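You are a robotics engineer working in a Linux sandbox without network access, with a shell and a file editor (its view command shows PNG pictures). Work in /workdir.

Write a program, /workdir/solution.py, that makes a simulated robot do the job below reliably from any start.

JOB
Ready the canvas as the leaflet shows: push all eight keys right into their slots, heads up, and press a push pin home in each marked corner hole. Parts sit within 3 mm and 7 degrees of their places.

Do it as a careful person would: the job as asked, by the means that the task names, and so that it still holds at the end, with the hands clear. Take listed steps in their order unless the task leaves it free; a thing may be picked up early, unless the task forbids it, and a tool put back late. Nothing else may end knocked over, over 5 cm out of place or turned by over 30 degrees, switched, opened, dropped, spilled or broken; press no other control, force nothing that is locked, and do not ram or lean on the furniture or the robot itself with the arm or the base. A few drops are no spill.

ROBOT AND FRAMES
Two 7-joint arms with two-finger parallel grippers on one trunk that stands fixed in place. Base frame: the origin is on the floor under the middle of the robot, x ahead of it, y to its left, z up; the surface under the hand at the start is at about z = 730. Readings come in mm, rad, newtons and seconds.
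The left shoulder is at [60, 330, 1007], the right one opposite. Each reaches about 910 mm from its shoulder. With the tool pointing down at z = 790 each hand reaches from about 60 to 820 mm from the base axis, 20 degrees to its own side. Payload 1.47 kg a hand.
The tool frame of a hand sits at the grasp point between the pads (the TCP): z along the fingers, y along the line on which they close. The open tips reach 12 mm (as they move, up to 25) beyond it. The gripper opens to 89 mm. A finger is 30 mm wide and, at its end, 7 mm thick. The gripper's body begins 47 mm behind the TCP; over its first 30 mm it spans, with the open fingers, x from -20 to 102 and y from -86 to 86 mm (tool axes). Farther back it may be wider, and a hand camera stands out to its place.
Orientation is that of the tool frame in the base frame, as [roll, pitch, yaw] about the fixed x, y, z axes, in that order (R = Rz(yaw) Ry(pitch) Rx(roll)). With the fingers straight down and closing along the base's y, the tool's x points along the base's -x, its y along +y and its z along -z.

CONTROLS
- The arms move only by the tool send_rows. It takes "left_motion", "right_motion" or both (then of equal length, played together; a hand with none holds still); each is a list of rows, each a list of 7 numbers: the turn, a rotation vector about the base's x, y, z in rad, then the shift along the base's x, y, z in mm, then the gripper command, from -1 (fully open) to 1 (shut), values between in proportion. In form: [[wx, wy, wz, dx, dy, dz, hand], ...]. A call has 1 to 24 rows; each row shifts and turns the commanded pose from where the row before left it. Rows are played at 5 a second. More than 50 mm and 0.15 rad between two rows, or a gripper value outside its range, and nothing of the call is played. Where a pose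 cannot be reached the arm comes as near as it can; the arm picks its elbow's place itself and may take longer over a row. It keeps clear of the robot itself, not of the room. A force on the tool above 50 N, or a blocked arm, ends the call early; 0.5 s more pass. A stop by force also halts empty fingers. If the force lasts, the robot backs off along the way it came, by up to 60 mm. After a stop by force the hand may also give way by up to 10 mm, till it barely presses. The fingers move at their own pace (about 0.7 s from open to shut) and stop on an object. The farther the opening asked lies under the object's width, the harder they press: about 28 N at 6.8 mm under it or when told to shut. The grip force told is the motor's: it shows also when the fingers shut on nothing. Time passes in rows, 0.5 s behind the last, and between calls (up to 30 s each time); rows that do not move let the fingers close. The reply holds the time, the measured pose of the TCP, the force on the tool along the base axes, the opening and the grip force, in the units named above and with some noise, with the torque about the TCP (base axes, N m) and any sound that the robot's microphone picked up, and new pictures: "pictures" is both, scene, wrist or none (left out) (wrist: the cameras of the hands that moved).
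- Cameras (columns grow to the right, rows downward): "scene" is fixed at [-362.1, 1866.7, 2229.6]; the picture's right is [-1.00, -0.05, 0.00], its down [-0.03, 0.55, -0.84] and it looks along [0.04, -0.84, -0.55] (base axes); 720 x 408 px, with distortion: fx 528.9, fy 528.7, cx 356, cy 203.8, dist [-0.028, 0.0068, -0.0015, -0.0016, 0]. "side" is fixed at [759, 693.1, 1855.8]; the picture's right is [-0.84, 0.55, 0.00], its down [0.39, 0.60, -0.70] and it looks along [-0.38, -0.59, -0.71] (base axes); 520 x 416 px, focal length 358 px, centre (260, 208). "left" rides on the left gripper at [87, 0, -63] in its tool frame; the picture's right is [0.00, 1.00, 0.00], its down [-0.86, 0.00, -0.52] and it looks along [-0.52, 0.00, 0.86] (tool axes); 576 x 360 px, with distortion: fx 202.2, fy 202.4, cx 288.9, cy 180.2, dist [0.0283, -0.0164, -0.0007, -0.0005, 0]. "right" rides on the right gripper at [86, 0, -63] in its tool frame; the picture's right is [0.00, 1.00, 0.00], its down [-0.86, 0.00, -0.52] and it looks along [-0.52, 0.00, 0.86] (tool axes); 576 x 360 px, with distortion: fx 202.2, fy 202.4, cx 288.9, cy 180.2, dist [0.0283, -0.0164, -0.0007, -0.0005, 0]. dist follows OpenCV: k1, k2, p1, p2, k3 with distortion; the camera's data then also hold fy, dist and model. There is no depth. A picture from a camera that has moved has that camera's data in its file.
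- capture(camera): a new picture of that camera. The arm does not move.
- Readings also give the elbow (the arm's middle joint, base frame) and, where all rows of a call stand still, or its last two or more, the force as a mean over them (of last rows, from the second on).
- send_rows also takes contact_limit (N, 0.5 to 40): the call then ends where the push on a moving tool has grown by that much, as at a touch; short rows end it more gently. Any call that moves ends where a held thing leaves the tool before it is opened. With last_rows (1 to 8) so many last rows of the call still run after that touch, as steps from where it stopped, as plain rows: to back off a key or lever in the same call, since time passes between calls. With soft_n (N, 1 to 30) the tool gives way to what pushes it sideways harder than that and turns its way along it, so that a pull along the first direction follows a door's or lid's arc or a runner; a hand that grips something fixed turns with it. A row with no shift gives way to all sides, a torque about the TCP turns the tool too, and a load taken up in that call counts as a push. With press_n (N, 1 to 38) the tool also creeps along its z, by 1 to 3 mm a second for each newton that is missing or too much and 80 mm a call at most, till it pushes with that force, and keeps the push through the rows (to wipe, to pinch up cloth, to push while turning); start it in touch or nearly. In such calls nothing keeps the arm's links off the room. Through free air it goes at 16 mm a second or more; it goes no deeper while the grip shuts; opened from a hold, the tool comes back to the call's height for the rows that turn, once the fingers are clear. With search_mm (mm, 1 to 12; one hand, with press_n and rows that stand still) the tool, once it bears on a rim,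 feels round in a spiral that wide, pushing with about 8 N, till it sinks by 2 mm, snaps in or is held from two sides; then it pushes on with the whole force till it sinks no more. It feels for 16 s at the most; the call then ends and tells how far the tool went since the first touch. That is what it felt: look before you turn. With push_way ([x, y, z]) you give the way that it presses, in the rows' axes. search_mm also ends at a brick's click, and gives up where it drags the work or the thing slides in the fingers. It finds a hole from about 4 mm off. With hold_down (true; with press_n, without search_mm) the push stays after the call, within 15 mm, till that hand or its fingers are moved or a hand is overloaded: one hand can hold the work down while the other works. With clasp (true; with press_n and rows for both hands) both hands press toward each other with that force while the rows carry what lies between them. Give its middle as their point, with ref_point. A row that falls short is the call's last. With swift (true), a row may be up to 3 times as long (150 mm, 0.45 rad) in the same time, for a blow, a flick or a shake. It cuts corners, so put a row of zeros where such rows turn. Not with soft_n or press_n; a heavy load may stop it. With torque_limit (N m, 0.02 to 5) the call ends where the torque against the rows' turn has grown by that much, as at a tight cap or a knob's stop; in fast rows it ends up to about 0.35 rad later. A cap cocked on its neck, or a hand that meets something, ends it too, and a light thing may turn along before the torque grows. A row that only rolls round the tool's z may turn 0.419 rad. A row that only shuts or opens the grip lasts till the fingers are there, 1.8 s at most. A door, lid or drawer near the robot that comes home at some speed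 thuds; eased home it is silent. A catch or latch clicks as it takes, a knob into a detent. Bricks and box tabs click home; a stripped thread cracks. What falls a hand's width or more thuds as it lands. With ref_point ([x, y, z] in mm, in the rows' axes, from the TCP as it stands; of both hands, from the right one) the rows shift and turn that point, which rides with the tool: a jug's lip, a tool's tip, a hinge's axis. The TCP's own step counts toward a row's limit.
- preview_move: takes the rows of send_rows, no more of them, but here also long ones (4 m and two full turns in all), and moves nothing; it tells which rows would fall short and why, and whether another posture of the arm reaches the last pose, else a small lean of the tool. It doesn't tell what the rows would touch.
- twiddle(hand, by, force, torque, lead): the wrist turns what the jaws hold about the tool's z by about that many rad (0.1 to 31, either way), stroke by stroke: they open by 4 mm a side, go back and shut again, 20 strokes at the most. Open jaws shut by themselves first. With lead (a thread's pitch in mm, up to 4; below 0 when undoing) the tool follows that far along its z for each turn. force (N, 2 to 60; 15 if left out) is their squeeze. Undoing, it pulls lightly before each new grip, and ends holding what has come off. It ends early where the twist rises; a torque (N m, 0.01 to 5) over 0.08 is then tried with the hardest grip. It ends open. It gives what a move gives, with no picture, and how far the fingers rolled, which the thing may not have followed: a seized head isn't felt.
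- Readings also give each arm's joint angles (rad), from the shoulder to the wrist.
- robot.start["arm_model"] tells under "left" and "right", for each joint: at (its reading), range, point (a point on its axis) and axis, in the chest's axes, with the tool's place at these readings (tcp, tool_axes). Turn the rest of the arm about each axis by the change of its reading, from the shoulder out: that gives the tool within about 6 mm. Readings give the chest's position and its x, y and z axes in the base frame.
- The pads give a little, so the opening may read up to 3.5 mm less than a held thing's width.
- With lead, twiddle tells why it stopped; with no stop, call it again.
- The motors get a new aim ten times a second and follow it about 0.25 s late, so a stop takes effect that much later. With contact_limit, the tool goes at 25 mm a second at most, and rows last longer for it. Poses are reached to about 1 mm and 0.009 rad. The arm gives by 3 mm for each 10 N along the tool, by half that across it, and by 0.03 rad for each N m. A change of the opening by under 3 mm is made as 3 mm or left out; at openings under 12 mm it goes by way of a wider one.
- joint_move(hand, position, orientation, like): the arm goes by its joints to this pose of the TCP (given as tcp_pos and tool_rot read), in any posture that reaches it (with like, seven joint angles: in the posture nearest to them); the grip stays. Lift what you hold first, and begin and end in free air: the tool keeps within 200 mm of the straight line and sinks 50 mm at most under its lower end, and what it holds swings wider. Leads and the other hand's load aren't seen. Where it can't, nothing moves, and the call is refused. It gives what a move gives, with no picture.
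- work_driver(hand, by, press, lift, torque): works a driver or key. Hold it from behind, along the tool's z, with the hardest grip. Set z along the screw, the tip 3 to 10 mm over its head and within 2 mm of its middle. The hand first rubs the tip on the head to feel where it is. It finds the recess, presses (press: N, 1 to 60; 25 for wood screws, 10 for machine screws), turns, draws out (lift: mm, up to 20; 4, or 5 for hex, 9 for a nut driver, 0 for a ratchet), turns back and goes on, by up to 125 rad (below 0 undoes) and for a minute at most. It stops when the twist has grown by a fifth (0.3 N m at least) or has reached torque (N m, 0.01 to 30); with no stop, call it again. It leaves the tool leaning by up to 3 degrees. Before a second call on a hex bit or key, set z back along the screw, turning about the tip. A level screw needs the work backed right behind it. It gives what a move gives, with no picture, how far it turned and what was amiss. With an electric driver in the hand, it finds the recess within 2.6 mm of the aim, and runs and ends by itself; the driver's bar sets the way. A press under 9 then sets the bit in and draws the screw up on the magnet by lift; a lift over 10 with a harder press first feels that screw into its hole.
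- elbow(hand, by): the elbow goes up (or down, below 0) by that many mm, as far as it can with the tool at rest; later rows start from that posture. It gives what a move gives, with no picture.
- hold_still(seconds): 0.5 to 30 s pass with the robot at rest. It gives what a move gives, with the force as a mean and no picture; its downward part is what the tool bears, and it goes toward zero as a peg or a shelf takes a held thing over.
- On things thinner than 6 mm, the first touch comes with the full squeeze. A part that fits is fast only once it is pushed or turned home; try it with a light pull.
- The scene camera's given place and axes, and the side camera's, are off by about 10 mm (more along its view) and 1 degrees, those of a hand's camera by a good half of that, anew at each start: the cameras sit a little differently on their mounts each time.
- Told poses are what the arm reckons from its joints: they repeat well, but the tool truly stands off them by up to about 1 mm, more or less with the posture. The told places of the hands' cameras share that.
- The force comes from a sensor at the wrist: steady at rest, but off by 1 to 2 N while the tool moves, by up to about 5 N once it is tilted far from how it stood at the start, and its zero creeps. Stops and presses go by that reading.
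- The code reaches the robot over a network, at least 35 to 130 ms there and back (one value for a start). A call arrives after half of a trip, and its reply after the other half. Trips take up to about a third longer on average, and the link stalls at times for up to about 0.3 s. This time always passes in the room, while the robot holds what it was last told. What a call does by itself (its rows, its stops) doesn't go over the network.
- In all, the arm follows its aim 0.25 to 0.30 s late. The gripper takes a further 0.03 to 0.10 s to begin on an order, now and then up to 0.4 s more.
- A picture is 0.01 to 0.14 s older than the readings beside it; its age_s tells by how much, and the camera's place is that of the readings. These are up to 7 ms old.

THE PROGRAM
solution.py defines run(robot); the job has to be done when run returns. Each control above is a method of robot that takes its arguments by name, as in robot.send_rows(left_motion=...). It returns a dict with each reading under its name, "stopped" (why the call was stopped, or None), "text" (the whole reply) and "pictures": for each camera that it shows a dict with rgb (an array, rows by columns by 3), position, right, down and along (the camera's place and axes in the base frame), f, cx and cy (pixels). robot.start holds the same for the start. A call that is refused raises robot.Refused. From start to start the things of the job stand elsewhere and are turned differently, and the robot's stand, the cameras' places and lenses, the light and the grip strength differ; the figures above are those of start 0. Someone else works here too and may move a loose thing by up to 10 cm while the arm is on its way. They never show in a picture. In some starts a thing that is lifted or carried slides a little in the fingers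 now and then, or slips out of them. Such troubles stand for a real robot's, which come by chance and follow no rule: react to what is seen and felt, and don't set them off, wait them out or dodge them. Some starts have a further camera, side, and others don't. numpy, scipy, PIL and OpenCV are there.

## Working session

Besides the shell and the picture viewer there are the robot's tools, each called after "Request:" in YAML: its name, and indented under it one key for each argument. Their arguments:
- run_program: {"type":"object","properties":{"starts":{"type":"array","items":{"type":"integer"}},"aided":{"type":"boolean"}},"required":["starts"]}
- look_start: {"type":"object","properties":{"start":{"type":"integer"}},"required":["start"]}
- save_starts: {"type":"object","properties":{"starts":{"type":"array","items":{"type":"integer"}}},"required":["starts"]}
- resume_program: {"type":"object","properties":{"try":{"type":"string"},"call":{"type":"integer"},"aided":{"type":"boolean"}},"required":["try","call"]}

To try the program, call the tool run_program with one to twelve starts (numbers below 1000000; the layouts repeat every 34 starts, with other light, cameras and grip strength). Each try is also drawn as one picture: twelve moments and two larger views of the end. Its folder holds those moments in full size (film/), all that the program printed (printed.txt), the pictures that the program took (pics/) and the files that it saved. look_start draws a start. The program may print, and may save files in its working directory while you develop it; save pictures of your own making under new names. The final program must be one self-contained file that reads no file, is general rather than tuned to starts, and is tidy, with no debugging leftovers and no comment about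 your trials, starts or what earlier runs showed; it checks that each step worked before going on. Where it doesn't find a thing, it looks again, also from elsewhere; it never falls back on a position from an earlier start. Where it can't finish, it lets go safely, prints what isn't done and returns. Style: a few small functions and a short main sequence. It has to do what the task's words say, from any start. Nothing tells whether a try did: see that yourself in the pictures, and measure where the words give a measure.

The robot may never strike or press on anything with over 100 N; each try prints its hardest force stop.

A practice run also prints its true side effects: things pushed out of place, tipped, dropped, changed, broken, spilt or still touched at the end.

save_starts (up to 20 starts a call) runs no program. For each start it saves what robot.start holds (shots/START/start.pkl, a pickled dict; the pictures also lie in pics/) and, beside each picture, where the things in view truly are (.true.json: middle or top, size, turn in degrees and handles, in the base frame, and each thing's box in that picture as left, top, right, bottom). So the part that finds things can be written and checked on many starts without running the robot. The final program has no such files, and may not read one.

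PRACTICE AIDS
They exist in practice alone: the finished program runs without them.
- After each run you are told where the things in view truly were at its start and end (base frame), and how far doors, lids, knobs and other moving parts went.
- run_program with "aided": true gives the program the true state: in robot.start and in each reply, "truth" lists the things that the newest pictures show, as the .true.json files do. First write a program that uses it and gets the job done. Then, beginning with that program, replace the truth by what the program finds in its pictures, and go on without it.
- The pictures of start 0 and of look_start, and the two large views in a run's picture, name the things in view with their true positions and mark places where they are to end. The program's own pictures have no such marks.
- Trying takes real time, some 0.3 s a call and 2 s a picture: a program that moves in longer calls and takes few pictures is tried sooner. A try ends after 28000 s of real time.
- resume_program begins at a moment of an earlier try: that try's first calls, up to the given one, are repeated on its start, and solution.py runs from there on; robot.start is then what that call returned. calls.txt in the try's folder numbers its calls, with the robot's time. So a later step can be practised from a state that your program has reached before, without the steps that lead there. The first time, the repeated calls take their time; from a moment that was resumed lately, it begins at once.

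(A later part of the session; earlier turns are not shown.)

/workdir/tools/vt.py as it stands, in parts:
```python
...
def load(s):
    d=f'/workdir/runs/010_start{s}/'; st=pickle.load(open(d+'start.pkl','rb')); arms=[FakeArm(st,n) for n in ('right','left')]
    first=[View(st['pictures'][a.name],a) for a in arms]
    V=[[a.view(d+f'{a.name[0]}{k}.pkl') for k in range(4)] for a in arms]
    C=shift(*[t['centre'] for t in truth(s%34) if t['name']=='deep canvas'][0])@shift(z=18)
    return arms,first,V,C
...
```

```bash
cd /workdir; cat src/30_vision.py src/35_search.py; ls runs | tail -15; cat tools/sb.sh tools/ins.py
```

```text
# ---------------------------------------------------------------- pictures

def told_camera(picture):
    return pose(np.transpose([picture['right'], picture['down'], picture['along']]),
                picture['position'])


def colour_masks(logs):
    """From 0 to 1, how much each pixel looks like wood, a red pin or a dark key."""
    logs = logs - np.median(logs[::4, ::4], axis=(0, 1))
    red = np.clip(logs @ np.float32([1, -1.8, 0.8]) / 0.3 - 0.5, 0, 1)
    wood = np.clip(logs @ np.float32([1, 0, -1]) / 0.25 - 0.3, 0, 1)
    dark = cv2.morphologyEx(logs.max(axis=2), cv2.MORPH_BLACKHAT, np.ones((31, 31)))
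    return {'wood': wood - red * wood, 'red': red,
            'dark': np.clip(dark / 0.3 - 0.3, 0, 1) * (1 - wood)}


class View:
    """A hand camera's picture, freed of distortion, and the hand's state as it was taken."""

    def __init__(self, picture, arm):
        self.arm, self.told, self.width = arm, arm.told, arm.read('width')
        self.lens = np.array([[picture['f'], 0, picture['cx']],
                              [0, picture.get('fy', picture['f']), picture['cy']], [0, 0, 1]])
        self.size = picture['rgb'].shape[1::-1]
        maps = cv2.initUndistortRectifyMap(self.lens, np.array(picture.get('dist', [0.] * 5)),
                                           None, self.lens, self.size, cv2.CV_32FC2)
        rgb = cv2.remap(picture['rgb'], *maps, cv2.INTER_CUBIC, borderMode=cv2.BORDER_REPLICATE)
        self.rgb = rgb
        rgb = cv2.GaussianBlur(np.float32(rgb), (0, 0), 0.6)
        self.logs = np.log(rgb + 15)
        self.masks = colour_masks(self.logs)
        rgb /= rgb.mean(axis=(0, 1))
        self.layers = {'dark': -rgb.mean(axis=2), 'wood': rgb @ np.float32([0.8, 0, -0.6]),
                       'red': rgb @ np.float32([0.6, -1, 0.1])}

    @property
    def tool(self):
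        return self.arm.base @ self.told

    @property
    def camera(self):
        return self.tool @ self.arm.mount

    def project(self, points):
        """The pixels of points given in the camera's frame."""
        return points @ self.lens[:2].T / np.maximum(points[..., 2:], 1)

    def shows(self, points):
        """Which points, given in the camera's frame, are in the picture and clear of the hand."""
        free = np.zeros(self.size[::-1], np.uint8)
        free[4:-4, 4:-4] = 1
        tip, gap = finger_length(self.width), self.width / 2
        for s in SIDES:
            for piece in (box((-17, 17), (gap - 1, gap + 9), (tip + 1.5, tip - 40)),
                          box((-10, 10), (gap, gap + 16), (tip - 7, tip - 40)),
                          np.vstack([box((-20, 20), (gap - 3, gap + 24), [tip - 31]),
                                     box((-20, 20), (gap / 2 - 2, gap + 50), [tip - 65])])):
                corners = self.project(carry(inverse(self.arm.mount), piece * (1, s, 1)))
                cv2.fillConvexPoly(free, cv2.convexHull(np.int32(corners.round())), 0)
        return sample(free, self.project(points), cv2.INTER_NEAREST) > 0


class FingerView(View):
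    """The brightest of one hand's pictures, in which only the fingers stay dark."""

    def __init__(self, views):
        vars(self).update(vars(views[0]))
        self.layers = {'dark': np.min([view.layers['dark'] for view in views], axis=0)}

    def shows(self, points):
        return carry(self.arm.mount, points)[:, 2] > finger_length(self.width) - 24


def sample(image, pixels, interpolation=cv2.INTER_LINEAR):
    grid = np.float32(pixels).reshape(len(pixels), -1, 2)
    return cv2.remap(image, grid, None, interpolation).reshape(pixels.shape[:-1])


def outline(shape, view, in_camera):
    """Points of a shape that lie on its silhouette, their pixels and the outward normals."""
    hulls, samples = [], []
    for piece in shape.pieces:
        corners = view.project(carry(in_camera, piece))
        order = cv2.convexHull(np.float32(corners), returnPoints=False)[:, 0]
        order = np.r_[order, order[0]]
        sides = np.diff(corners[order], axis=0)
        lengths = np.hypot(*sides.T) + 1e-9
        normals = sides[:, ::-1] * (1, -1) / lengths[:, None]
        hulls.append((normals, (normals * corners[order[:-1]]).sum(axis=1)))
        run = np.r_[0, np.minimum(lengths, 400).cumsum()]
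        spots = np.interp(np.arange(1, run[-1], 2), run, np.arange(len(run)))
        side, share = spots.astype(int), spots[:, None] % 1
        samples.append(np.c_[piece[order[side]] * (1 - share) + piece[order[side + 1]] * share,
                             normals[side]])
    points, normals = np.hsplit(np.vstack(samples), [3])
    pixels = view.project(carry(in_camera, points))
    outer = np.all([((pixels + 1.2 * normals) @ facing.T - reach).max(axis=1) > 0.6
                    for facing, reach in hulls], axis=0)
    return points[outer], pixels[outer], normals[outer]


def find_edges(image, pixels, normals, span):
    """How far along each normal the image falls off most steeply, and how steeply."""
    steps = np.arange(-span - 2, span + 2.1, 0.5)
    profiles = sample(image, pixels[:, None] + steps[:, None] * normals[:, None], cv2.INTER_CUBIC)
    fall = -2 * gaussian_filter1d(profiles, 0.8, order=1)
    best = (fall * np.exp(-0.5 * (steps / span) ** 2) * (abs(steps) <= span)).argmax(axis=1)
    peak = fall[np.arange(len(best)), best]
    mass = np.maximum(fall - peak[:, None] / 2, 1e-9) * (abs(steps - steps[best, None]) <= 2)
    return mass @ steps / mass.sum(axis=1), peak


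def in_sight(view, points, solids):
    """Which points, given in the camera's frame, are shown and not hidden by a solid."""
    lines = points[:, None] * (1 - np.arange(4, 80, 4)[:, None]
                               / np.linalg.norm(points, axis=1)[:, None, None])
    return view.shows(points) & (clearance(carry(view.camera, lines), solids) > 0)


def match(shape, view, in_camera, span, solids):
    """The visible outline's points and normals, the edges found for them, and weights."""
    points, pixels, normals = outline(shape, view, in_camera)
    seen = in_sight(view, carry(in_camera, points), solids)
    offsets, peaks = find_edges(view.layers[shape.layer], pixels, normals, span)
    found = pixels + offsets[:, None] * normals
    return points[seen], normals[seen], found[seen], np.clip(peaks[seen] / 0.04 - 0.5, 0, 1)


def adjust(sightings, spread, spans, solids=()):
    """The change, of about the given spread, that lays outlines on the pictures' edges.

    sightings(change) lists (shape, view, the shape's pose in the camera). Also returns
    the share of the outlines that then lies on edges.
    """
    def misfit(change):
        return np.concatenate([
            ((view.project(carry(in_camera, points)) - found) * normals).sum(axis=1)
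            for (_, view, in_camera), (points, normals, found, _)
            in zip(sightings(change[1:] * spread), matches)]) + 0.3 * change[0]

    change, unit = np.zeros(len(spread) + 1), np.eye(len(spread) + 1)
    for span in spans:
        matches = [match(*sighting, span, solids) for sighting in sightings(change[1:] * spread)]
        weights = np.concatenate([each[3] for each in matches])
        errors, step = misfit(change), 0 * change
        slopes = np.transpose([(misfit(change + 0.01 * axis) - errors) * 100 for axis in unit])
        for softness in (1, 0.5, 0.3, 0.3):
            pull = slopes.T * weights / (1 + ((errors + slopes @ step) / (softness * span)) ** 2)
            step = -np.linalg.solve(pull @ slopes + unit, pull @ errors + change)
        change += step
    adjust.last = errors + slopes @ step, weights
    return change[1:] * spread, weights @ (abs(errors + slopes @ step) < 1) / max(len(weights), 30)


def spread_of(degrees, mm):
    return np.r_[np.radians(degrees) * np.ones(3), np.ones(3) * mm]


def fit(shape, at, views, solids, spread, spans=(5, 3, 2, 2), about=None):
    """Refine a shape's pose by turning and shifting it about its middle, or in a given frame."""
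    if about is None:
        about = shift(*carry(at, np.vstack(shape.pieces).mean(axis=0)))
    views = [view for view in views if view.shows(carry(inverse(view.camera) @ at,
                                                        np.vstack(shape.pieces))).any()]
    if not views:
        return at, 0

    def moved(change):
        return about @ nudge(change) @ inverse(about) @ at

    change, score = adjust(lambda change: [(shape, view, inverse(view.camera) @ moved(change))
                                           for view in views], spread, spans, solids)
    return moved(change), score


def calibrate(arm, views, with_canvas):
    """Find how a camera truly sits on its hand, from the fingers and perhaps the canvas."""
    still = FingerView(views)

    def sightings(change):
        seen_from = inverse(arm.mount @ nudge(change[:6]))
        return [(fingers(still.width), still, seen_from)] + [
            (CANVAS, view, seen_from @ inverse(view.tool) @ nudge(change[6:]))
            for view in views if with_canvas]

    spread = np.r_[spread_of(1 if with_canvas else 0.1, 10), spread_of((0.05, 0.05, 2), 5)]
    change, _ = adjust(sightings, spread,
                       (8, 6, 4, 3, 2, 2) if with_canvas else (40, 30, 15, 8, 4, 2))
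    arm.mount = arm.mount @ nudge(change[:6])


# ---------------------------------------------------------------- searching

def evidence(views, layer, points):
    """The mean of a colour mask at some points, over the views that show them."""
    total, count = 0, 0.3
    for view in views:
        local = carry(inverse(view.camera), points)
        shown = view.shows(local)
        total, count = total + shown * sample(view.masks[layer], view.project(local)), count + shown
    return np.float32(total / count)


def find_canvas(views):
    """The stretcher's rough pose, as the best match of a wooden frame; None if there is none."""
    plan = np.mgrid[-400:450:3, -500:500:3, :1].T[0]
    wood = evidence(views, 'wood', plan)
    best, found = 0.3, None
    for yaw in range(-90, 90, 5):
        x, y, _ = abs(carry(turn('z', -yaw), np.mgrid[-150:151:3, -150:151:3, :1].T[0])).T
        frame = ((x < 92) & (y < 118) & ((x > 69) | (y > 95))).T
        template = np.float32(frame / frame.sum() - ~frame / (~frame).sum())
        _, score, _, (column, row) = cv2.minMaxLoc(cv2.matchTemplate(wood, template, cv2.TM_CCORR))
        if score > best:
            best, found = score, shift(*plan[row + 50, column + 50]) @ turn('z', yaw)
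    return found


def guesses(shape, volume, seed):
    """The most likely poses, well apart, of a part that covers the seed's voxel."""
    cores = shape.core @ shape.attitudes[:, :3, :3].transpose(0, 2, 1)
    cells = np.int32((cores[:, None] - cores[:, :, None]) / VOXEL + seed + 0.5)
    cover = volume.ravel()[np.ravel_multi_index(cells.T, volume.shape, mode='clip')].mean(axis=0)
    best, found = cover.max(axis=0), []
    while len(found) < 7 and best.max() > max(0.3, 0.75 * cover.max()):
        k = best.argmax()
        found.append(shift(*SPACE[seed] - cores[k, cover[:, k].argmax()]) @ shape.attitudes[k])
        best[(shape.attitudes * shape.attitudes[k]).sum(axis=(1, 2)) > 3.2] = 0
    return found


def find_parts(shape, count, views, solids):
    """The poses of up to `count` parts of a shape that lie outside the known solids."""
    volume = evidence(views, shape.layer, SPACE)
    likely = volume > 0.05
    points = SPACE[likely][:, None]
    volume[likely] *= clearance(points, solids) > -1
    seeds, found = gaussian_filter(volume, 1.2), []
    for _ in range(count + 12):
        if len(found) == count:
            break
        seed = np.unravel_index(seeds.argmax(), seeds.shape)
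        fits = [fit(shape, guess, views, solids, spread_of(15, 4), (6, 4, 3, 2, 2))
                for guess in guesses(shape, volume, seed)]
        at, score = max(fits, key=lambda each: each[1], default=(None, 0))
        find_parts.log.append((seeds[seed], SPACE[seed], sorted([round(float(f[1]), 2) for f in fits])[::-1], at))
        seeds[np.linalg.norm(SPACE - SPACE[seed], axis=-1) < 15] = 0
        if score > 0.7 and all(distance(at, other) > 10 for other in found):
            found.append(at)
            gaps = clearance(points, shape.solids(at))
            volume[likely] *= gaps > 4
            seeds[likely] *= np.clip(gaps / 25 - 0.2, 0, 1)
    return found


def gauge(kind, home, views, unseen):
    """How far a part is short of its home, from where its outline ends; None if it is absent.

    `unseen` is the answer if no view shows the part's rear end from the side.
    """
    gaps, layers, tints = np.arange(-8, kind.depth + 4, 0.25), [], []
    for view in views:
        in_camera = inverse(view.camera) @ home
        points, pixels, normals = outline(kind.shape, view, in_camera)
        tracks = carry(in_camera, points[:, None] - gaps[:, None] * kind.way)
        drift = view.project(carry(in_camera, points - kind.way)) - pixels
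        rear = (((drift * normals).sum(axis=1) > 0.3) & view.shows(tracks)[:, 16:48].all(axis=1)
                & (points @ kind.way < (kind.extent @ kind.way).min() + 3)
                & in_sight(view, carry(in_camera, points), fixtures()))
        layers += [*sample(view.layers[kind.shape.layer], view.project(tracks))[rear]]
        tints += [*sample(view.logs @ np.float32(kind.tint), view.project(tracks))[rear]]
    if len(layers) < 4:
        gauge.last = 0, 0, 0, len(layers)
        return unseen
    fall = -gaussian_filter1d(np.mean(layers, axis=0), 2, order=1)
    end, tint = 16 + fall[16:-16].argmax(), np.mean(tints, axis=0)
    gauge.last = gaps[end], fall[end] * 4, tint[end - 16] - tint[end + 16], len(layers)
    return gaps[end] if tint[end - 16] - tint[end + 16] > 0.21 else None
013_start57
013_start86
013_start98
014_start132
014_start70
014_start81
014_start90
015_start39
015_start41
015_start45
015_start54
015_start59
015_start60
015_start62
015_start65
# sb.sh before start... : the log lines before each setback
n=$1; shift
for s in "$@"; do d=$(ls -d /workdir/runs/*_start$s | tail -1); echo "#### $s"; grep -B$n SETBACK $d/log.txt | cut -c1-170; done
# ins.py kind glob : one line for each insertion
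import sys,glob,re
for f in sorted(glob.glob(f'/workdir/runs/{sys.argv[2]}/log.txt')):
    cur=None; rows=[]
    for l in open(f):
        l=re.sub(r'\s+',' ',l).replace('[ ','[').replace(' ]',']'); w=l.split()
        if w[1]=='PLAN':
            cur=None
            if w[3]==sys.argv[1] and w[4] not in('0','None'): cur=[f.split('_start')[1].split('/')[0],w[0],w[2][0],re.search(r'-> .*lean (\S+ camz \S+)',l).group(1).replace('camz ','')]; rows.append(cur)
        elif cur is not None:
            if w[1]=='gripped': cur.append('w'+w[2])
            elif 'canvas' in w[2:3]: cur.append('c'+w[3]) if not any(x[0]=='T' for x in cur) else 0
            elif w[1]=='load': cur.append('L'+w[2]+str([round(float(x),1) for x in re.findall(r'-?\d+\.\d*',l)[1:]]).replace(',',''))
            elif w[1] in('touch','press','unload') and w[2][0]=='[':
                v=[float(x) for x in re.findall(r'-?\d+\.\d*',l)[:3]]; cur.append(w[1][0].upper()+'%.1f'%(v[2] if sys.argv[1]=='pin' else -v[0]))
            elif w[1]=='laid': cur.append('laid')
    for r in rows:
        if any(x[0]=='T' for x in r) and (len(sys.argv)<4 or sum(x[0]=='T' for x in r)>1 or any(x[0]=='L' and float(x[1:5])<float(sys.argv[3]) for x in r)): print(*r)
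```

```bash
cd /workdir; cat runs/015_start59/log.txt | cut -c1-220 | tail -90
```

```text
  415 unload [-10.74   2.25   0.09] [-2.9, -0.3, -0.1] 7.9  
  421 touch [-19.06   0.91  -0.07] [-0.6, -0.1, 0.3] 7.9 STOP 
  427 touch [-10.74   2.99   0.17] [-1.2, -0.8, -2.2] 7.9  
  428 press [-10.36   2.99   0.37] [-0.5, 0.1, -2.2] 7.9  
  429 unload [-10.06   2.82   0.19] [-0.4, -1.0, -1.0] 7.9  
  436 touch [-11.52   1.25   0.3 ] [-3.2, -1.4, -3.3] 8.4  
  437 press [-11.66   1.35   0.2 ] [-2.9, -2.1, -3.3] 8.4  
  438 unload [-11.68   1.48   0.11] [-4.0, -0.5, -1.6] 8.4  
  445 touch [-9.99  0.83 -0.35] [-0.7, -0.9, 0.3] 7.9  
  446 press [-9.99  0.93 -0.35] [-1.3, -0.7, -0.2] 7.9  
  446 unload [-10.09   0.93  -0.35] [-1.3, -1.1, -0.3] 7.9  
  454 touch [-8.03  0.35  0.19] [-1.2, -1.3, -2.0] 8.4  
  455 press [-8.54  0.75  0.09] [-1.0, -1.5, -1.9] 8.4  
  456 unload [-8.67  1.98 -0.49] [-1.0, -1.1, -1.4] 8.4  
  462 v39 canvas 0.95 [ 1.78 -0.97  0.59] 0.08
  462 load 0.73 rot [ 0.9   0.99 -0.56] mid [-1.51 -0.15  1.64] 73 73 73
  471 touch [-11.55   0.85  -0.59] [-3.3, -1.5, -2.7] 8.4  
  472 press [-11.85   1.29  -0.57] [-4.7, -1.1, -2.7] 8.4  
  473 unload [-12.4    1.52  -0.82] [-2.6, -1.4, -1.3] 8.4  
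  479 touch [-11.19   0.48  -0.1 ] [-0.2, -1.0, 0.8] 7.9  
  480 press [-11.48   0.32   0.17] [-1.0, -0.5, -1.0] 7.9  
  481 unload [-11.05   1.05  -0.11] [-0.9, -0.8, -0.3] 7.9  
  486 touch [-20.71   1.3   -0.25] [-0.3, 0.0, 0.7] 7.9 STOP 
  491 touch [-20.37   0.93   0.66] [-0.9, 0.2, 0.1] 7.9 STOP 
  496 touch [-20.22   1.59   0.22] [-0.7, 0.3, -0.1] 7.9 STOP 
  499 touch [-20.01   1.23  -0.1 ] [-0.6, -0.8, 0.1] 7.9 STOP 
  504 touch [-19.82   0.76  -0.33] [0.0, 0.1, 0.0] 7.9 STOP 
  509 v40 canvas 0.93 [ 1.64 -1.15  0.39] 0.09
  509 load 0.75 rot [-0.34 -1.61  0.26] mid [ 1.    0.04 -0.85] 75 75 75
  519 touch [-9.01  1.14 -0.26] [-2.8, -1.2, -2.9] 7.9  
  519 press [-9.04  1.25 -0.49] [-3.9, -0.2, -1.2] 7.9  
  521 unload [-9.12  0.94 -1.15] [-1.3, -0.7, -1.0] 7.9  
  526 touch [-20.69  -0.78  -0.12] [0.0, -0.3, 0.4] 7.9 STOP 
  531 touch [-20.16   0.95  -0.93] [-0.2, 0.5, 0.2] 7.9 STOP 
  538 touch [-5.98  0.57 -0.05] [0.8, -0.6, -1.3] 7.9  
  539 press [-5.88  0.67  0.15] [0.3, -0.4, -1.8] 7.9  
  540 unload [-6.37  1.01  0.07] [-0.9, -1.3, -0.3] 7.9  
  546 touch [-19.96   0.89  -0.69] [-0.2, -0.5, 0.2] 7.9 STOP 
  550 touch [-17.37   0.32  -0.19] [0.0, -0.4, -0.7] 7.9 STOP 
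  552 press [-10.18  -0.48   0.06] [-3.8, 0.8, -0.8] 7.9  
  553 unload [-8.57 -1.35 -0.23] [-1.6, -1.7, -0.3] 7.9  
  559 touch [-20.3    0.42  -0.8 ] [-0.4, -0.7, -0.2] 7.9 STOP 
  563 SETBACK the key does not go in
  564 PLAN left key None [ 44. -31.  77.] lean 31@179 camz 0.5 w 38 r 625 -> [-103.  235.   -4.] lean 31@179 camz 0.5 w 19 r 361 risk 0.0
  575 laid [ 0.16  0.28 -1.18] [-0.4, -0.5, 0.9]
  627 survey right 0.96 [631.65 -31.98 776.68] -0.14
  627 survey left 0.97 [630.68 -32.17 776.75] -0.02
  627 gaps 0.75/43/86 -0.75/46/44 1.0/47/95 -1.25/53/71 -0.25/69/72 -0.25/41/59 None/2/56 None/8/75 None/1/47 None/-0/34 None/-0/28 None/-0/28 loose ppppkk
  627 == upper far right slot
  627    no goal [ 48. -55.  17.] lean 30@180 camz 0.5 w 40 r 647  short: row 19, 20 (row 19: joint 1 at its end (1 is at the shoulder); short by 13.0 mm and 0.0 rad; another p
  640 PLAN right key 8 [-101.  235.   -4.] lean 28@-180 camz 0.5 w -57 r 641 -> [ 48. -55.  17.] lean 30@180 camz 0.5 w -26 r 552 risk 4.2
  647 SETBACK the right hand fell short
  688 survey right 0.96 [631.6  -32.16 776.66] -0.20
  688 survey left 0.96 [630.52 -32.36 777.01] -0.03
  688 gaps 0.75/38/93 -1.0/47/66 0.5/52/76 -0.5/55/59 -0.25/65/54 -0.25/39/74 None/4/59 None/6/43 None/-0/10 None/0/40 None/-0/49 None/-0/23 loose ppppkk
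  688 == upper far right slot
  688    no goal [ 48. -55.  17.] lean 30@180 camz 0.5 w 40 r 647  short: row 18, 19 (row 18: joint 1 at its end (1 is at the shoulder); short by 12.0 mm and 0.0 rad; another p
  700 PLAN right key 8 [-102.  235.   -4.] lean 31@179 camz 0.5 w -58 r 638 -> [ 48. -55.  17.] lean 30@180 camz 0.5 w -26 r 552 risk 4.2
  706 SETBACK the right hand fell short
  749 survey right 0.97 [631.7  -32.26 776.72] -0.16
  749 survey left 0.95 [630.67 -32.19 776.45] -0.08
  749 gaps 1.0/34/47 -0.25/43/35 1.25/48/102 -1.25/54/73 -0.5/65/70 -0.25/45/65 None/7/68 None/4/78 None/2/15 None/-0/65 None/-0/27 None/-2/34 loose ppppkk
  749 == upper far right slot
  749    no goal [ 48. -55.  17.] lean 30@180 camz 0.5 w 40 r 647  short: row 17, 18 (row 17: joint 1 at its end (1 is at the shoulder); short by 12.0 mm and 0.0 rad; another p
  760 PLAN right key 8 [-102.  235.   -4.] lean 30@179 camz 0.5 w -58 r 638 -> [ 48. -55.  17.] lean 30@180 camz 0.5 w -26 r 552 risk 4.2
  767 SETBACK the right hand fell short
  809 survey right 0.96 [631.69 -32.1  776.53] -0.13
  809 survey left 0.96 [630.62 -32.09 776.87] -0.03
  809 gaps 0.5/42/110 -0.25/47/62 0.75/57/58 -1.25/50/44 -0.5/75/84 0.0/37/60 None/7/66 None/4/50 None/0/27 None/0/70 None/-0/26 None/-0/28 loose ppppkk
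  809 == upper far right slot
  809    no goal [ 48. -55.  17.] lean 30@180 camz 0.5 w 40 r 647  short: row 18, 19 (row 18: joint 1 at its end (1 is at the shoulder); short by 13.0 mm and 0.0 rad; another p
  820 PLAN right key 8 [-101.  235.   -4.] lean 29@179 camz 0.5 w -57 r 641 -> [ 48. -55.  17.] lean 30@180 camz 0.5 w -26 r 552 risk 4.2
  828 SETBACK the right hand fell short
  868 survey right 0.95 [631.64 -32.03 776.56] -0.11
  868 survey left 0.97 [630.8  -32.29 776.64] -0.06
  868 gaps 0.0/38/62 -0.25/45/43 0.5/54/86 -0.5/54/44 -0.25/64/86 0.0/39/72 None/6/78 None/10/54 None/0/13 None/-0/42 None/-0/63 None/0/27 loose ppppkk
  868 == upper far right slot
  868    no goal [ 48. -55.  17.] lean 30@180 camz 0.5 w 40 r 647  short: row 17, 18 (row 17: joint 1 at its end (1 is at the shoulder); short by 12.0 mm and 0.0 rad; another p
  880 PLAN right key 8 [-102.  235.   -4.] lean 29@179 camz 0.5 w -57 r 641 -> [ 48. -55.  17.] lean 30@180 camz 0.5 w -26 r 552 risk 4.2
  887 SETBACK the right hand fell short
  930 survey right 0.97 [631.68 -32.02 776.75] -0.16
  930 survey left 0.96 [630.8  -32.37 776.73] -0.06
  930 gaps 0.5/42/72 0.25/42/40 1.0/47/78 -1.25/51/73 -0.5/63/69 -0.25/34/41 None/6/41 None/5/73 None/1/55 None/-0/13 None/1/8 None/0/35 loose ppppkk
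  930 == upper near right slot
  930 PLAN left key 8 [-17. 243.  -3.] lean 22@175 camz 0.4 w 9 r 476 -> [-57. -55.  19.] lean 20@180 camz 0.3 w 44 r 598 risk 3.4
  939 v89 refit key 0.86 [-0.21  0.01  0.28]
  946 gripped 7.9 [-0.2   0.43  0.71] [-0.8, 0.1, 4.7]
  953 v90 canvas 0.91 [0.01 0.2  0.24] 0.04
  953 load 1.00 rot [ 0.37 -0.08 -0.29] mid [-1.75 -0.02 -0.01] 100 100 100
  962 touch [-0.57  0.4  -0.71] [-1.4, 0.8, -1.7] 7.9 STOP 
```

```bash
cd /workdir; cat > tools/joints.py <<'E'
import sys,glob,pickle,numpy as np
np.set_printoptions(suppress=True,linewidth=200,precision=2)
d=sorted(glob.glob(f'/workdir/runs/*_start{sys.argv[1]}'))[-1]
s=pickle.load(open(d+'/start.pkl','rb'))
if len(sys.argv)>2:
    for h in('left','right'):
        for k,v in s['arm_model'][h].items(): print(h,k,np.array(v).round(2).tolist())
for f in sorted(glob.glob(d+'/v*.pkl'))[:int(sys.argv[3]) if len(sys.argv)>3 else 99]:
    p=pickle.load(open(f,'rb')); r=p['r']; h=p['arm']
    print(f[-8:-4],int(r['clock']),h[0],np.array(r[h+'_tcp_pos']).round(),np.array(r[h+'_joint angles']),np.array(r[h+'_elbow']).round())
E
python3 tools/joints.py 59 1 58; ls runs/015_start59 | head -20; sed -n 1,12p runs/015_start59/calls.txt | cut -c1-300
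```

```text
left at [0.67, -0.33, -0.27, 2.2, -0.09, 1.27, -2.7]
left range [[-3.05, 3.05], [-2.02, 2.06], [-3.05, 3.05], [-0.05, 3.16], [-3.05, 3.05], [-1.66, 3.11], [-3.05, 3.05]]
left point [[60.0, 330.0, 0.0], [60.0, 330.0, 0.0], [-14.3, 389.0, 277.2], [32.0, 370.3, 293.6], [351.2, 227.0, 264.0], [351.2, 227.0, 264.0], [419.9, 194.6, 167.0]]
left axis [[0.0, 0.0, -1.0], [0.62, 0.78, 0.0], [0.25, -0.2, -0.95], [0.4, 0.91, -0.09], [-0.86, 0.41, 0.3], [0.43, 0.9, 0.0], [0.0, -0.0, 1.0]]
calls.txt
film
film.png
log.txt
pics
printed.txt
solution.py
start.pkl
v000.pkl
v001.pkl
v002.pkl
v003.pkl
v004.pkl
v005.pkl
v006.pkl
v007.pkl
v008.pkl
v009.pkl
v010.pkl
v011.pkl
1 0.2 s preview_move
2 3.8 s send_rows
3 3.9 s preview_move
4 4.0 s preview_move
5 7.7 s send_rows
6 7.8 s capture
7 7.9 s preview_move
8 8.0 s preview_move
9 10.2 s send_rows
10 10.3 s capture
11 10.4 s preview_move
12 10.5 s preview_moveTraceback (most recent call last):
  File "/workdir/tools/joints.py", line 7, in <module>
    for k,v in s['arm_model'][h].items(): print(h,k,np.array(v).round(2).tolist())
                                                    ~~~~~~~~~~~~~~~~~^^^
numpy._core._exceptions._UFuncOutputCastingError: Cannot cast ufunc 'multiply' output from dtype('float64') to dtype('bool') with casting rule 'same_kind'
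```

```bash
cd /workdir; sed -i 's/np.array(v).round(2).tolist())/v)/' tools/joints.py; python3 tools/joints.py 59 1 58 | cut -c1-330
```

```text
left at [0.6716, -0.32969, -0.27122, 2.19632, -0.09128, 1.26501, -2.70002]
left range [[-3.05433, 3.05433], [-2.02458, 2.05949], [-3.05433, 3.05433], [-0.05236, 3.15905], [-3.05433, 3.05433], [-1.65806, 3.10669], [-3.05433, 3.05433]]
left point [[60.0, 330.0, 0.0], [60.0, 330.0, 0.0], [-14.3, 389.0, 277.2], [32.0, 370.3, 293.6], [351.2, 227.0, 264.0], [351.2, 227.0, 264.0], [419.9, 194.6, 167.0]]
left axis [[0.0, 0.0, -1.0], [0.6223, 0.7828, 0.0], [0.2535, -0.2015, -0.9461], [0.4011, 0.9119, -0.0868], [-0.862, 0.4078, 0.3012], [0.4277, 0.9039, 0.0002], [0.0, -0.0002, 1.0]]
left slides [False, False, False, False, False, False, False]
left tcp [419.9, 194.6, 17.2]
left tool_axes [[-1.0, 0.0003, 0.0], [0.0003, 1.0, 0.0002], [0.0, 0.0002, -1.0]]
right at [1.46398, -0.46792, -0.86935, 2.07642, -0.35989, 1.39207, -2.42322]
right range [[-3.05433, 3.05433], [-2.02458, 2.05949], [-3.05433, 3.05433], [-0.05236, 3.15905], [-3.05433, 3.05433], [-1.65806, 3.10669], [-3.05433, 3.05433]]
right point [[60.0, -330.0, 0.0], [60.0, -330.0, 0.0], [45.9, -461.4, 261.5], [89.0, -435.6, 276.8], [370.5, -226.0, 287.4], [370.5, -226.0, 287.4], [427.9, -176.1, 190.4]]
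right axis [[0.0, 0.0, 1.0], [-0.9943, 0.1066, 0.0], [-0.0481, -0.4485, 0.8925], [-0.569, 0.7467, 0.3445], [0.7415, 0.647, -0.1776], [-0.6578, 0.7532, -0.0021], [0.0016, -0.0015, -1.0]]
right slides [False, False, False, False, False, False, False]
right tcp [428.2, -176.4, 40.6]
right tool_axes [[-1.0, 0.0005, -0.0016], [0.0005, 1.0, -0.0015], [0.0016, -0.0015, -1.0]]
v000 7 r [424. -75. 899.] [ 1.33  0.   -0.72  2.25  0.01  0.89 -0.96] [ 103. -299. 1300.]
v001 10 r [ 524. -254.  899.] [ 1.12  0.15 -0.98  2.14  0.16  0.92 -1.53] [ 131. -284. 1292.]
v002 17 r [ 644. -281.  898.] [ 0.95  0.85 -1.22  1.59  0.82  1.29  1.17] [ 235. -171. 1187.]
v003 20 r [ 514. -101.  899.] [ 1.66  0.76 -1.45  1.95  0.82  1.21  1.48] [  94. -119. 1214.]
v004 32 l [423.  -4. 899.] [ 0.56  0.15  0.19  2.06 -0.04  0.93 -0.8 ] [ 136.  270. 1288.]
v005 34 l [524. 179. 900.] [ 0.3   0.13  0.01  2.08 -0.    0.92 -1.26] [ 147.  302. 1290.]
v006 41 l [644. 206. 898.] [ 0.53  0.52 -0.4   1.57  0.22  1.1   1.65] [ 233.  253. 1237.]
v007 44 l [513.  26. 900.] [ 0.87  0.33 -0.31  1.83  0.12  1.    2.08] [ 164.  232. 1268.]
v008 60 l [493. 190. 845.] [ 0.32  0.13 -0.01  2.26  0.03  0.76 -1.82] [ 146.  302. 1291.]
v009 78 r [414. -58. 898.] [ 2.14  0.48 -1.59  2.2   0.57  1.03 -1.31] [  33. -189. 1268.]
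v010 81 r [ 531. -231.  898.] [ 1.43  0.4  -1.32  2.09  0.47  0.99 -1.78] [ 128. -213. 1272.]
v011 88 r [ 641. -278.  898.] [ 1.02  1.05 -1.44  1.58  1.04  1.45  0.98] [ 239. -138. 1148.]
v012 91 r [502. -90. 899.] [ 1.72  1.06 -1.63  1.95  1.07  1.42  1.3 ] [  73.  -71. 1154.]
v013 103 l [433.  -1. 900.] [ 0.44  0.17  0.3   2.04 -0.07  0.94 -0.72] [ 144.  273. 1287.]
v014 105 l [524. 183. 899.] [ 0.17  0.13  0.13  2.09 -0.01  0.92 -1.27] [ 147.  307. 1291.]
v015 112 l [650. 201. 899.] [ 0.45  0.53 -0.3   1.54  0.17  1.1   1.66] [ 239.  260. 1234.]
v016 115 l [512.  42. 899.] [ 0.78  0.3  -0.24  1.87  0.08  0.98  2.17] [ 164.  244. 1272.]
v017 126 l [547. 211. 844.] [ 0.37  0.27 -0.14  2.08  0.07  0.8   0.27] [ 181.  291. 1276.]
v018 141 l [635.  48. 850.] [ 0.66  0.72 -0.28  1.38  0.21  1.07  1.91] [ 251.  200. 1195.]
v019 157 l [506. 130. 844.] [ 0.67  0.23 -0.26  2.15  0.11  0.77  1.39] [ 159.  268. 1281.]
v020 170 l [623.  45. 850.] [ 0.68  0.67 -0.28  1.46  0.21  1.03  1.92] [ 242.  202. 1205.]
v021 195 r [ 549. -274.  845.] [ 2.34 -0.4  -2.18  2.1  -0.43  0.85  0.46] [ 190. -402. 1265.]
v022 210 r [ 636. -109.  852.] [ 2.89 -0.8  -2.29  1.5  -0.64  1.13  2.29] [ 296. -349. 1187.]
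v023 227 r [ 511. -273.  846.] [ 1.94 -0.73 -1.68  2.2  -0.88  1.06  0.7 ] [ 180. -499. 1221.]
v024 241 r [ 625. -108.  850.] [ 2.68 -1.09 -1.84  1.51 -1.06  1.37 -0.64] [ 321. -402. 1131.]
v025 257 r [415. -57. 898.] [ 2.38 -0.89 -1.46  2.16 -0.94  1.3  -0.23] [ 258. -448. 1195.]
v026 260 r [ 535. -243.  898.] [ 2.03 -1.03 -1.49  2.02 -1.04  1.4  -0.77] [ 217. -530. 1162.]
v027 267 r [ 654. -282.  898.] [ 2.48 -0.72 -2.15  1.56 -0.64  1.21  2.15] [ 258. -426. 1207.]
v028 270 r [ 523. -109.  898.] [ 2.53 -0.5  -1.94  1.96 -0.55  1.06  2.52] [ 217. -381. 1255.]
v029 282 l [442.  -5. 898.] [ 0.82  0.2  -0.11  2.    0.03  0.94 -0.99] [ 138.  254. 1284.]
v030 285 l [552. 175. 899.] [ 0.59  0.23 -0.31  1.97  0.08  0.95 -1.43] [ 165.  278. 1281.]
v031 292 l [669. 219. 899.] [ 0.73  0.7  -0.77  1.45  0.5   1.19  1.53] [ 246.  212. 1207.]
v032 295 l [530.  21. 898.] [ 1.26  0.49 -0.8   1.75  0.4   1.06  1.98] [ 149.  179. 1248.]
v033 312 r [ 627. -271.  849.] [ 1.96 -1.3  -1.59  2.17 -1.84  1.14  1.15] [ 215. -572. 1085.]
v034 326 r [678.  -0. 853.] [ 2.83 -1.34 -1.67  1.56 -1.85  1.32  1.31] [ 348. -369. 1069.]
v035 343 r [ 605. -274.  847.] [ 2.05 -1.36 -1.51  2.   -1.51  1.4   0.87] [ 237. -560. 1071.]
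v036 357 r [576.  -0. 853.] [ 2.78 -1.3  -1.58  1.64 -1.47  1.49  1.29] [ 343. -380. 1084.]
v037 380 l [626. 209. 849.] [ 2.51 -0.48 -2.27  2.12 -1.31  0.44  1.32] [ 217.  396. 1251.]
v038 395 l [677. -62. 854.] [ 3.06 -1.22 -1.86  1.36 -1.68  1.21  1.33] [ 344.  303. 1093.]
v039 461 l [674. -62. 852.] [ 3.01 -1.51 -1.52  1.4  -2.03  1.47  1.28] [ 357.  316. 1029.]
v040 509 l [676. -62. 856.] [ 3.01 -1.48 -1.54  1.38 -1.96  1.44  1.25] [ 356.  317. 1035.]
v041 590 r [437. -51. 897.] [ 2.5  -1.3  -1.35  2.05 -1.23  1.64 -0.14] [ 315. -455. 1096.]
v042 592 r [ 527. -234.  899.] [ 2.11 -1.37 -1.32  2.01 -1.28  1.71 -0.39] [ 249. -548. 1078.]
v043 599 r [ 672. -287.  899.] [ 2.38 -1.15 -1.67  1.42 -1.14  1.54  2.16] [ 291. -478. 1122.]
v044 602 r [488. -65. 898.] [ 2.48 -1.05 -1.52  1.94 -1.07  1.44  2.75] [ 292. -443. 1156.]
v045 614 l [449.   8. 898.] [ 2.65 -1.23 -1.43  1.91 -1.21  1.59 -0.37] [ 326.  412. 1111.]
v046 617 l [533. 213. 898.] [ 2.16 -1.32 -1.36  1.99 -1.26  1.65 -0.75] [ 258.  536. 1090.]
v047 624 l [640. 218. 898.] [ 2.44 -0.99 -1.78  1.55 -0.98  1.4   2.45] [ 285.  454. 1158.]
v048 627 l [552.  56. 899.] [ 2.65 -0.95 -1.74  1.69 -0.95  1.37  2.78] [ 299.  398. 1171.]
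v049 652 r [447. -49. 898.] [ 2.56 -1.45 -1.28  2.01 -1.33  1.77 -0.  ] [ 329. -447. 1058.]
v050 655 r [ 515. -219.  898.] [ 2.16 -1.51 -1.25  2.04 -1.37  1.83 -0.29] [ 264. -544. 1041.]
v051 660 r [ 594. -237.  898.] [ 2.25 -1.31 -1.42  1.76 -1.29  1.67  2.18] [ 278. -516. 1089.]
v052 663 r [ 585. -102.  899.] [ 2.58 -1.23 -1.51  1.62 -1.24  1.62  3.02] [ 321. -433. 1107.]
v053 675 l [423.  25. 899.] [ 2.56 -1.24 -1.38  2.04 -1.19  1.58  0.28] [ 317.  437. 1112.]
v054 678 l [500. 213. 899.] [ 2.11 -1.39 -1.29  2.1  -1.28  1.71 -0.59] [ 250.  550. 1073.]
v055 685 l [650. 250. 899.] [ 2.38 -1.12 -1.66  1.52 -1.11  1.51  2.09] [ 288.  476. 1131.]
v056 688 l [540.  -4. 898.] [ 2.83 -1.09 -1.67  1.57 -1.09  1.49  2.48] [ 325.  362. 1138.]
v057 712 r [374. -41. 900.] [ 2.52 -1.41 -1.26  2.19 -1.25  1.73  0.27] [ 323. -455. 1070.]
```

```bash
cd /workdir; for s in 39 41 45 54 60 62 65; do echo "## $s"; grep -E "PLAN .* (pin|key) 0 | met | pressed | back " runs/015_start$s/log.txt | cut -c1-190 | sed 's/PLAN \(....\).*->/PLAN \1/' ; done | head -120
```

```text
## 39
  628 PLAN left [ 86. 112.  52.] lean 0@0 camz 0.0 w -72 r 642 risk 0.0
  638 met [0.55 0.02 5.3 ] [ 0.4 -0.1  5.3] [-0.1, -0.2, 0.8] STOP 
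  641 pressed [ 1.39 -0.47 -0.4 ] [ 1.08 -0.58 -0.4 ] [-3.3, 0.1, 30.6]  ['heard: snap']
  643 back [-7.82  1.62  2.04] [-6.61  1.01  2.03] [0.1, 0.0, 0.2]  
  672 PLAN left [-86. 112.  52.] lean 0@-30 camz 0.0 w -95 r 481 risk 0.0
  682 met [0.58 0.1  6.41] [ 0.02 -0.34  6.41] [-0.2, 0.2, 0.6] STOP 
  685 pressed [ 0.05 -0.85  0.51] [-0.7  -0.32  0.51] [-1.6, 1.6, 30.9]  ['heard: snap']
  687 back [-4.34 -7.94 10.95] [-7.46  1.74 10.94] [0.2, -0.1, 0.1]  
  733 PLAN righ [  86. -112.   52.] lean 0@180 camz 0.0 w 68 r 654 risk 0.0
  740 met [0.85 1.15 5.75] [1.42 0.01 5.75] [-0.1, 0.4, 1.2] STOP 
  743 pressed [ 0.92  1.47 -0.05] [ 1.5   0.81 -0.05] [-0.8, -0.8, 31.9]  ['heard: snap']
  745 back [ 0.07 -4.86  3.37] [-2.58 -2.5   3.36] [-0.3, 0.1, 0.4]  
  798 PLAN righ [ -86. -112.   52.] lean 0@180 camz 0.0 w 61 r 498 risk 0.0
  807 met [ 0.18 -0.47  6.49] [ 0.32 -0.32  6.49] [-0.8, 0.5, 0.4] STOP 
  810 pressed [-0.56  1.22 -0.6 ] [-1.21  1.07 -0.6 ] [-2.2, 0.7, 30.4]  ['heard: snap']
  812 back [-6.05 -3.74  8.11] [-4.37 -4.44  8.11] [-0.5, 0.0, 0.1]  
## 41
  453 PLAN left [ 86. 112.  52.] lean 0@-45 camz 0.0 w -109 r 568 risk 0.0
  463 met [-0.08 -0.36  5.82] [ 0.02 -0.03  5.82] [-1.0, -0.1, 0.4] STOP 
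  466 pressed [-1.62 -0.39  0.03] [ 1.24 -1.14  0.03] [-4.2, 2.8, 31.4]  ['heard: snap']
  468 back [6.65 2.22 5.22] [-5.28  2.27  5.2 ] [-0.3, 0.2, -0.4]  
  500 PLAN left [-86. 112.  52.] lean 0@-45 camz 0.0 w -98 r 422 risk 0.0
  507 met [-0.13  0.23  5.39] [-0.06 -0.06  5.39] [-0.4, 0.1, 0.4] STOP 
  510 pressed [ 0.06 -0.61 -0.51] [-0.93  0.54 -0.51] [-2.2, 1.7, 30.9]  ['heard: snap']
  512 back [  1.75 -10.43   9.49] [-7.67  5.64  9.46] [-0.3, 0.1, -0.4]  
  552 PLAN righ [  86. -112.   52.] lean 0@180 camz 0.0 w 70 r 543 risk 0.0
  561 met [0.72 0.16 5.56] [0.64 0.14 5.56] [0.0, 0.1, 0.6] STOP 
  564 pressed [ 1.42  0.25 -0.04] [ 0.75  0.43 -0.04] [-0.8, -1.2, 31.9]  ['heard: snap']
  566 back [-3.8  -4.81  7.26] [-3.37 -4.35  7.26] [-0.3, 0.0, 0.3]  
  644 PLAN righ [ -86. -112.   52.] lean 0@180 camz 0.0 w 61 r 387 risk 0.0
  653 met [ 0.84 -0.32  5.23] [ 0.82 -0.22  5.23] [-0.4, -0.3, 1.1] STOP 
  656 pressed [ 1.16 -0.09 -0.37] [ 1.03  0.27 -0.37] [-3.0, -1.9, 33.9]  ['heard: snap']
  658 back [-3.45 -4.43 12.04] [-3.   -3.51 12.03] [-0.4, 0.0, 0.4]  
## 45
  686 PLAN left [ 86. 112.  52.] lean 0@180 camz 0.0 w 104 r 629 risk 0.0
  695 met [-0.12  0.06  6.2 ] [ 0.11 -0.08  6.2 ] [-0.3, -0.1, 0.9] STOP 
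  698 pressed [-0.98 -0.02 -0.3 ] [ 0.61 -0.56 -0.31] [-3.6, 1.3, 31.3]  ['heard: snap']
  700 back [ 6.99 -1.45  3.52] [-5.49  2.63  3.5 ] [-0.5, -0.5, 0.3]  
  732 PLAN left [-86. 112.  52.] lean 0@0 camz 0.0 w -71 r 464 risk 0.0
  740 met [-0.76 -0.26  5.54] [ 0.59 -0.38  5.54] [0.0, -0.7, 1.2] STOP 
  743 pressed [-1.24 -1.11 -0.06] [ 1.39 -0.47 -0.06] [-1.5, 0.8, 30.1]  ['heard: snap']
  745 back [ 5.33  2.88 11.15] [-4.42  3.   11.15] [-0.2, -0.5, 0.1]  
  823 PLAN left [  86. -112.   56.] lean 32@105 camz 0.5 w -52 r 625 risk 0.0
  835 met [0.33 0.37 5.76] [ 0.31 -0.25  5.76] [-1.3, -0.4, 1.0] STOP 
  838 pressed [3.52 5.2  4.39] [ 3.41 -3.24  4.35] [-3.0, 1.5, 32.2]  
  840 back [-2.32 -2.74  0.66] [-2.69  1.67  0.66] [-0.9, -0.6, 0.6]  ['heard: snap']
  841 PLAN left [  86. -112.   56.] lean 32@105 camz 0.5 w -52 r 625 risk 0.0
  849 met [1.34 0.68 0.69] [ 0.75 -0.97  0.69] [-0.9, -0.4, 1.4] STOP 
  852 pressed [ 3.88  3.26 -0.58] [ 1.75 -2.77 -0.62] [-3.5, 1.9, 31.7]  
  854 back [-2.08 -3.1   0.09] [-3.16  2.33  0.09] [0.9, -1.6, 3.5]  
  926 PLAN righ [ -86. -112.   52.] lean 0@15 camz 0.0 w -109 r 524 risk 0.0
  935 met [-0.69 -0.13  5.25] [0.42 0.04 5.25] [-0.3, -0.1, 0.1] STOP 
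  938 pressed [-0.51 -0.33 -0.45] [ 0.19  0.95 -0.45] [-1.0, -0.7, 31.9]  ['heard: snap']
  940 back [4.96 4.95 8.36] [-3.05 -5.18  8.35] [0.1, 0.3, -0.6]  
## 54
  447 PLAN left [ 86. 112.  52.] lean 0@-30 camz 0.0 w -99 r 548 risk 0.0
  457 met [0.32 0.44 5.84] [-0.32 -0.03  5.83] [0.4, -0.1, 0.7] STOP 
  460 pressed [-0.47  0.74  0.24] [-0.11 -1.04  0.24] [-0.6, 1.2, 30.6]  ['heard: snap']
  462 back [ 7.5  -1.31  8.13] [-5.23  4.07  8.12] [0.5, -0.3, 0.0]  
  492 PLAN left [-86. 112.  52.] lean 0@-45 camz 0.0 w -104 r 394 risk 0.0
  502 met [-0.35 -0.31  5.85] [ 0.41 -0.03  5.85] [0.9, 0.0, 0.8] STOP 
  505 pressed [-1.   -0.14 -0.05] [ 0.82 -0.54 -0.05] [-0.7, 1.1, 30.9]  ['heard: snap']
  507 back [ 5.33 -0.62 12.94] [-2.8   3.98 12.94] [0.7, -0.1, 0.1]  
  543 PLAN righ [  86. -112.   52.] lean 0@180 camz 0.0 w 65 r 562 risk 0.0
  551 met [0.91 0.34 6.34] [0.87 0.45 6.34] [-0.9, 0.1, 0.3] STOP 
  554 pressed [ 0.31 -0.45  0.44] [0.06 0.12 0.44] [-1.2, -1.3, 31.1]  ['heard: snap']
  556 back [-4.12 -6.    6.58] [-3.52 -5.06  6.57] [-0.6, 0.3, -0.5]  
  590 PLAN righ [ -86. -112.   52.] lean 0@180 camz 0.0 w 54 r 414 risk 0.0
  601 met [0.75 0.23 6.38] [0.92 0.2  6.38] [-1.0, 0.0, 0.6] STOP 
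  604 pressed [-0.54  0.73  0.78] [-0.49  1.47  0.77] [-2.0, -1.6, 31.6]  ['heard: snap']
  606 back [-4.99 -4.79 13.52] [-4.56 -3.57 13.51] [-0.8, -0.1, -0.2]  
## 60
  352 PLAN left [47. 44. 15.] lean 20@180 camz 0.3 w 27 r 595 risk 0.0
  365 met [ 2.17  0.69 -0.19] [-0.58  2.21 -0.13] [0.2, -1.9, 0.5] STOP 
  368 pressed [2.52 1.09 1.05] [-1.18  3.21  1.27] [-0.3, -9.2, 2.0]  
  369 back [ 0.57 -0.28 -0.61] [ 0.42  0.91 -0.43] [0.1, 0.3, 1.5]  
  576 PLAN left [ 86. 112.  56.] lean 32@120 camz 0.5 w -52 r 599 risk 0.0
  584 met [-0.4   0.33  5.12] [0.35 0.7  5.12] [0.1, -0.4, 1.2] STOP 
  587 pressed [0.87 6.07 3.96] [4.05 1.   3.91] [-1.9, 0.7, 32.5]  
  589 back [-1.15 -1.66  2.83] [-1.75  0.4   2.83] [0.1, 0.0, 0.4]  ['heard: snap']
  591 PLAN left [ 86. 112.  56.] lean 32@120 camz 0.5 w -52 r 599 risk 0.0
  598 met [ 0.6   0.79 -0.19] [ 1.21 -0.15 -0.19] [0.6, -0.1, 0.9] STOP 
  601 pressed [ 1.6   1.56 -0.87] [ 0.71 -0.45 -0.89] [-1.9, 0.4, 31.9]  
  603 back [-2.71 -4.68  0.02] [-4.99 -0.15  0.02] [0.3, -1.1, 1.7]  
  634 PLAN left [-86. 112.  52.] lean 0@0 camz 0.0 w -68 r 528 risk 0.0
  644 met [-0.73  0.93  5.72] [0.23 1.21 5.72] [0.0, 0.0, 1.5] STOP 
  647 pressed [ 1.04  1.34 -0.58] [ 1.51  0.51 -0.58] [-3.2, 1.9, 32.3]  ['heard: snap']
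  649 back [-5.88 -2.85  8.05] [-5.17  2.11  8.03] [0.1, -0.1, 0.3]  
  784 PLAN righ [  86. -112.   56.] lean 32@-120 camz 0.5 w 49 r 607 risk 0.0
  797 met [ 0.3  -0.11  6.42] [-0.37 -0.22  6.42] [0.1, -0.3, 1.0] STOP 
  800 pressed [-2.72  5.3   4.26] [4.05 1.25 4.23] [-0.7, -1.9, 32.0]  
  802 back [ 2.6  -1.58  3.62] [-2.17 -1.71  3.62] [0.1, -0.6, 0.3]  ['heard: snap']
  803 PLAN righ [  86. -112.   56.] lean 32@-120 camz 0.5 w 49 r 607 risk 0.0
  811 met [-0.21 -0.43  0.99] [-0.22  0.41  0.99] [0.1, -0.6, 1.2] STOP 
  814 pressed [-0.55  0.43  0.4 ] [-0.52  0.31  0.39] [-1.2, -2.3, 30.9]  
  816 back [ 6.04 -3.67  1.38] [-5.65 -2.95  1.38] [0.2, -0.2, 1.3]  
  895 PLAN righ [ -86. -112.   52.] lean 0@-135 camz 0.0 w 109 r 544 risk 0.0
  905 met [-0.62 -0.26  5.83] [ 0.34 -0.39  5.83] [-0.4, -0.3, 0.5] STOP 
  908 pressed [-0.55 -0.24  0.23] [0.46 0.3  0.23] [-0.3, -1.3, 30.2]  ['heard: snap']
  910 back [-2.27  7.72  7.56] [-4.2  -4.65  7.52] [-0.6, -0.4, 0.2]  
## 62
  578 PLAN left [ 86. 112.  56.] lean 32@-165 camz 0.5 w 37 r 626 risk 0.0
  586 met [0.16 0.41 5.02] [ 0.15 -0.31  5.02] [0.3, -0.5, 0.5] STOP 
  589 pressed [0.15 5.4  3.96] [ 2.85 -2.01  3.92] [-1.0, 0.4, 32.0]  
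  591 back [ 0.28 -1.32  1.92] [-1.24  0.29  1.92] [0.4, -0.9, 0.0]  ['heard: snap']
  592 PLAN left [ 86. 112.  56.] lean 32@-165 camz 0.5 w 37 r 626 risk 0.0
  600 met [-0.49 -0.24  0.71] [0.12 0.24 0.71] [0.2, -0.5, 0.6] STOP 
  603 pressed [0.25 1.02 0.03] [-0.48  0.04  0.01] [-0.8, 1.1, 31.5]  
  605 back [-2.7  -5.06  0.6 ] [-4.98  2.54  0.6 ] [1.5, -1.1, 2.4]  
  636 PLAN left [-86. 112.  52.] lean 0@0 camz 0.0 w -70 r 573 risk 0.0
  644 met [ 0.33 -0.48  5.71] [ 0.34 -0.09  5.71] [-0.6, 0.0, 0.2] STOP 
  647 pressed [-0.41 -0.25 -0.19] [-0.24 -0.79 -0.19] [-1.1, 1.1, 31.9]  ['heard: snap']
  649 back [-1.25  7.06  4.72] [-4.75  3.41  4.7 ] [0.1, -0.3, -0.2]  
  726 PLAN righ [  86. -112.   56.] lean 32@-135 camz 0.5 w 32 r 631 risk 0.0
  737 met [0.78 0.12 5.87] [ 0.66 -0.34  5.87] [-0.5, 0.7, 0.2] STOP 
  740 pressed [1.42 7.08 4.22] [3.95 3.26 4.17] [-3.4, 0.1, 32.4]  
  742 back [-0.84 -2.45  0.67] [-2.35 -1.04  0.67] [1.0, 0.1, 1.5]  ['heard: snap']
  744 PLAN righ [  86. -112.   56.] lean 32@-135 camz 0.5 w 32 r 631 risk 0.0
  753 met [-0.79 -0.31  1.8 ] [-0.11  0.47  1.8 ] [-0.6, -0.1, 0.3] STOP 
```

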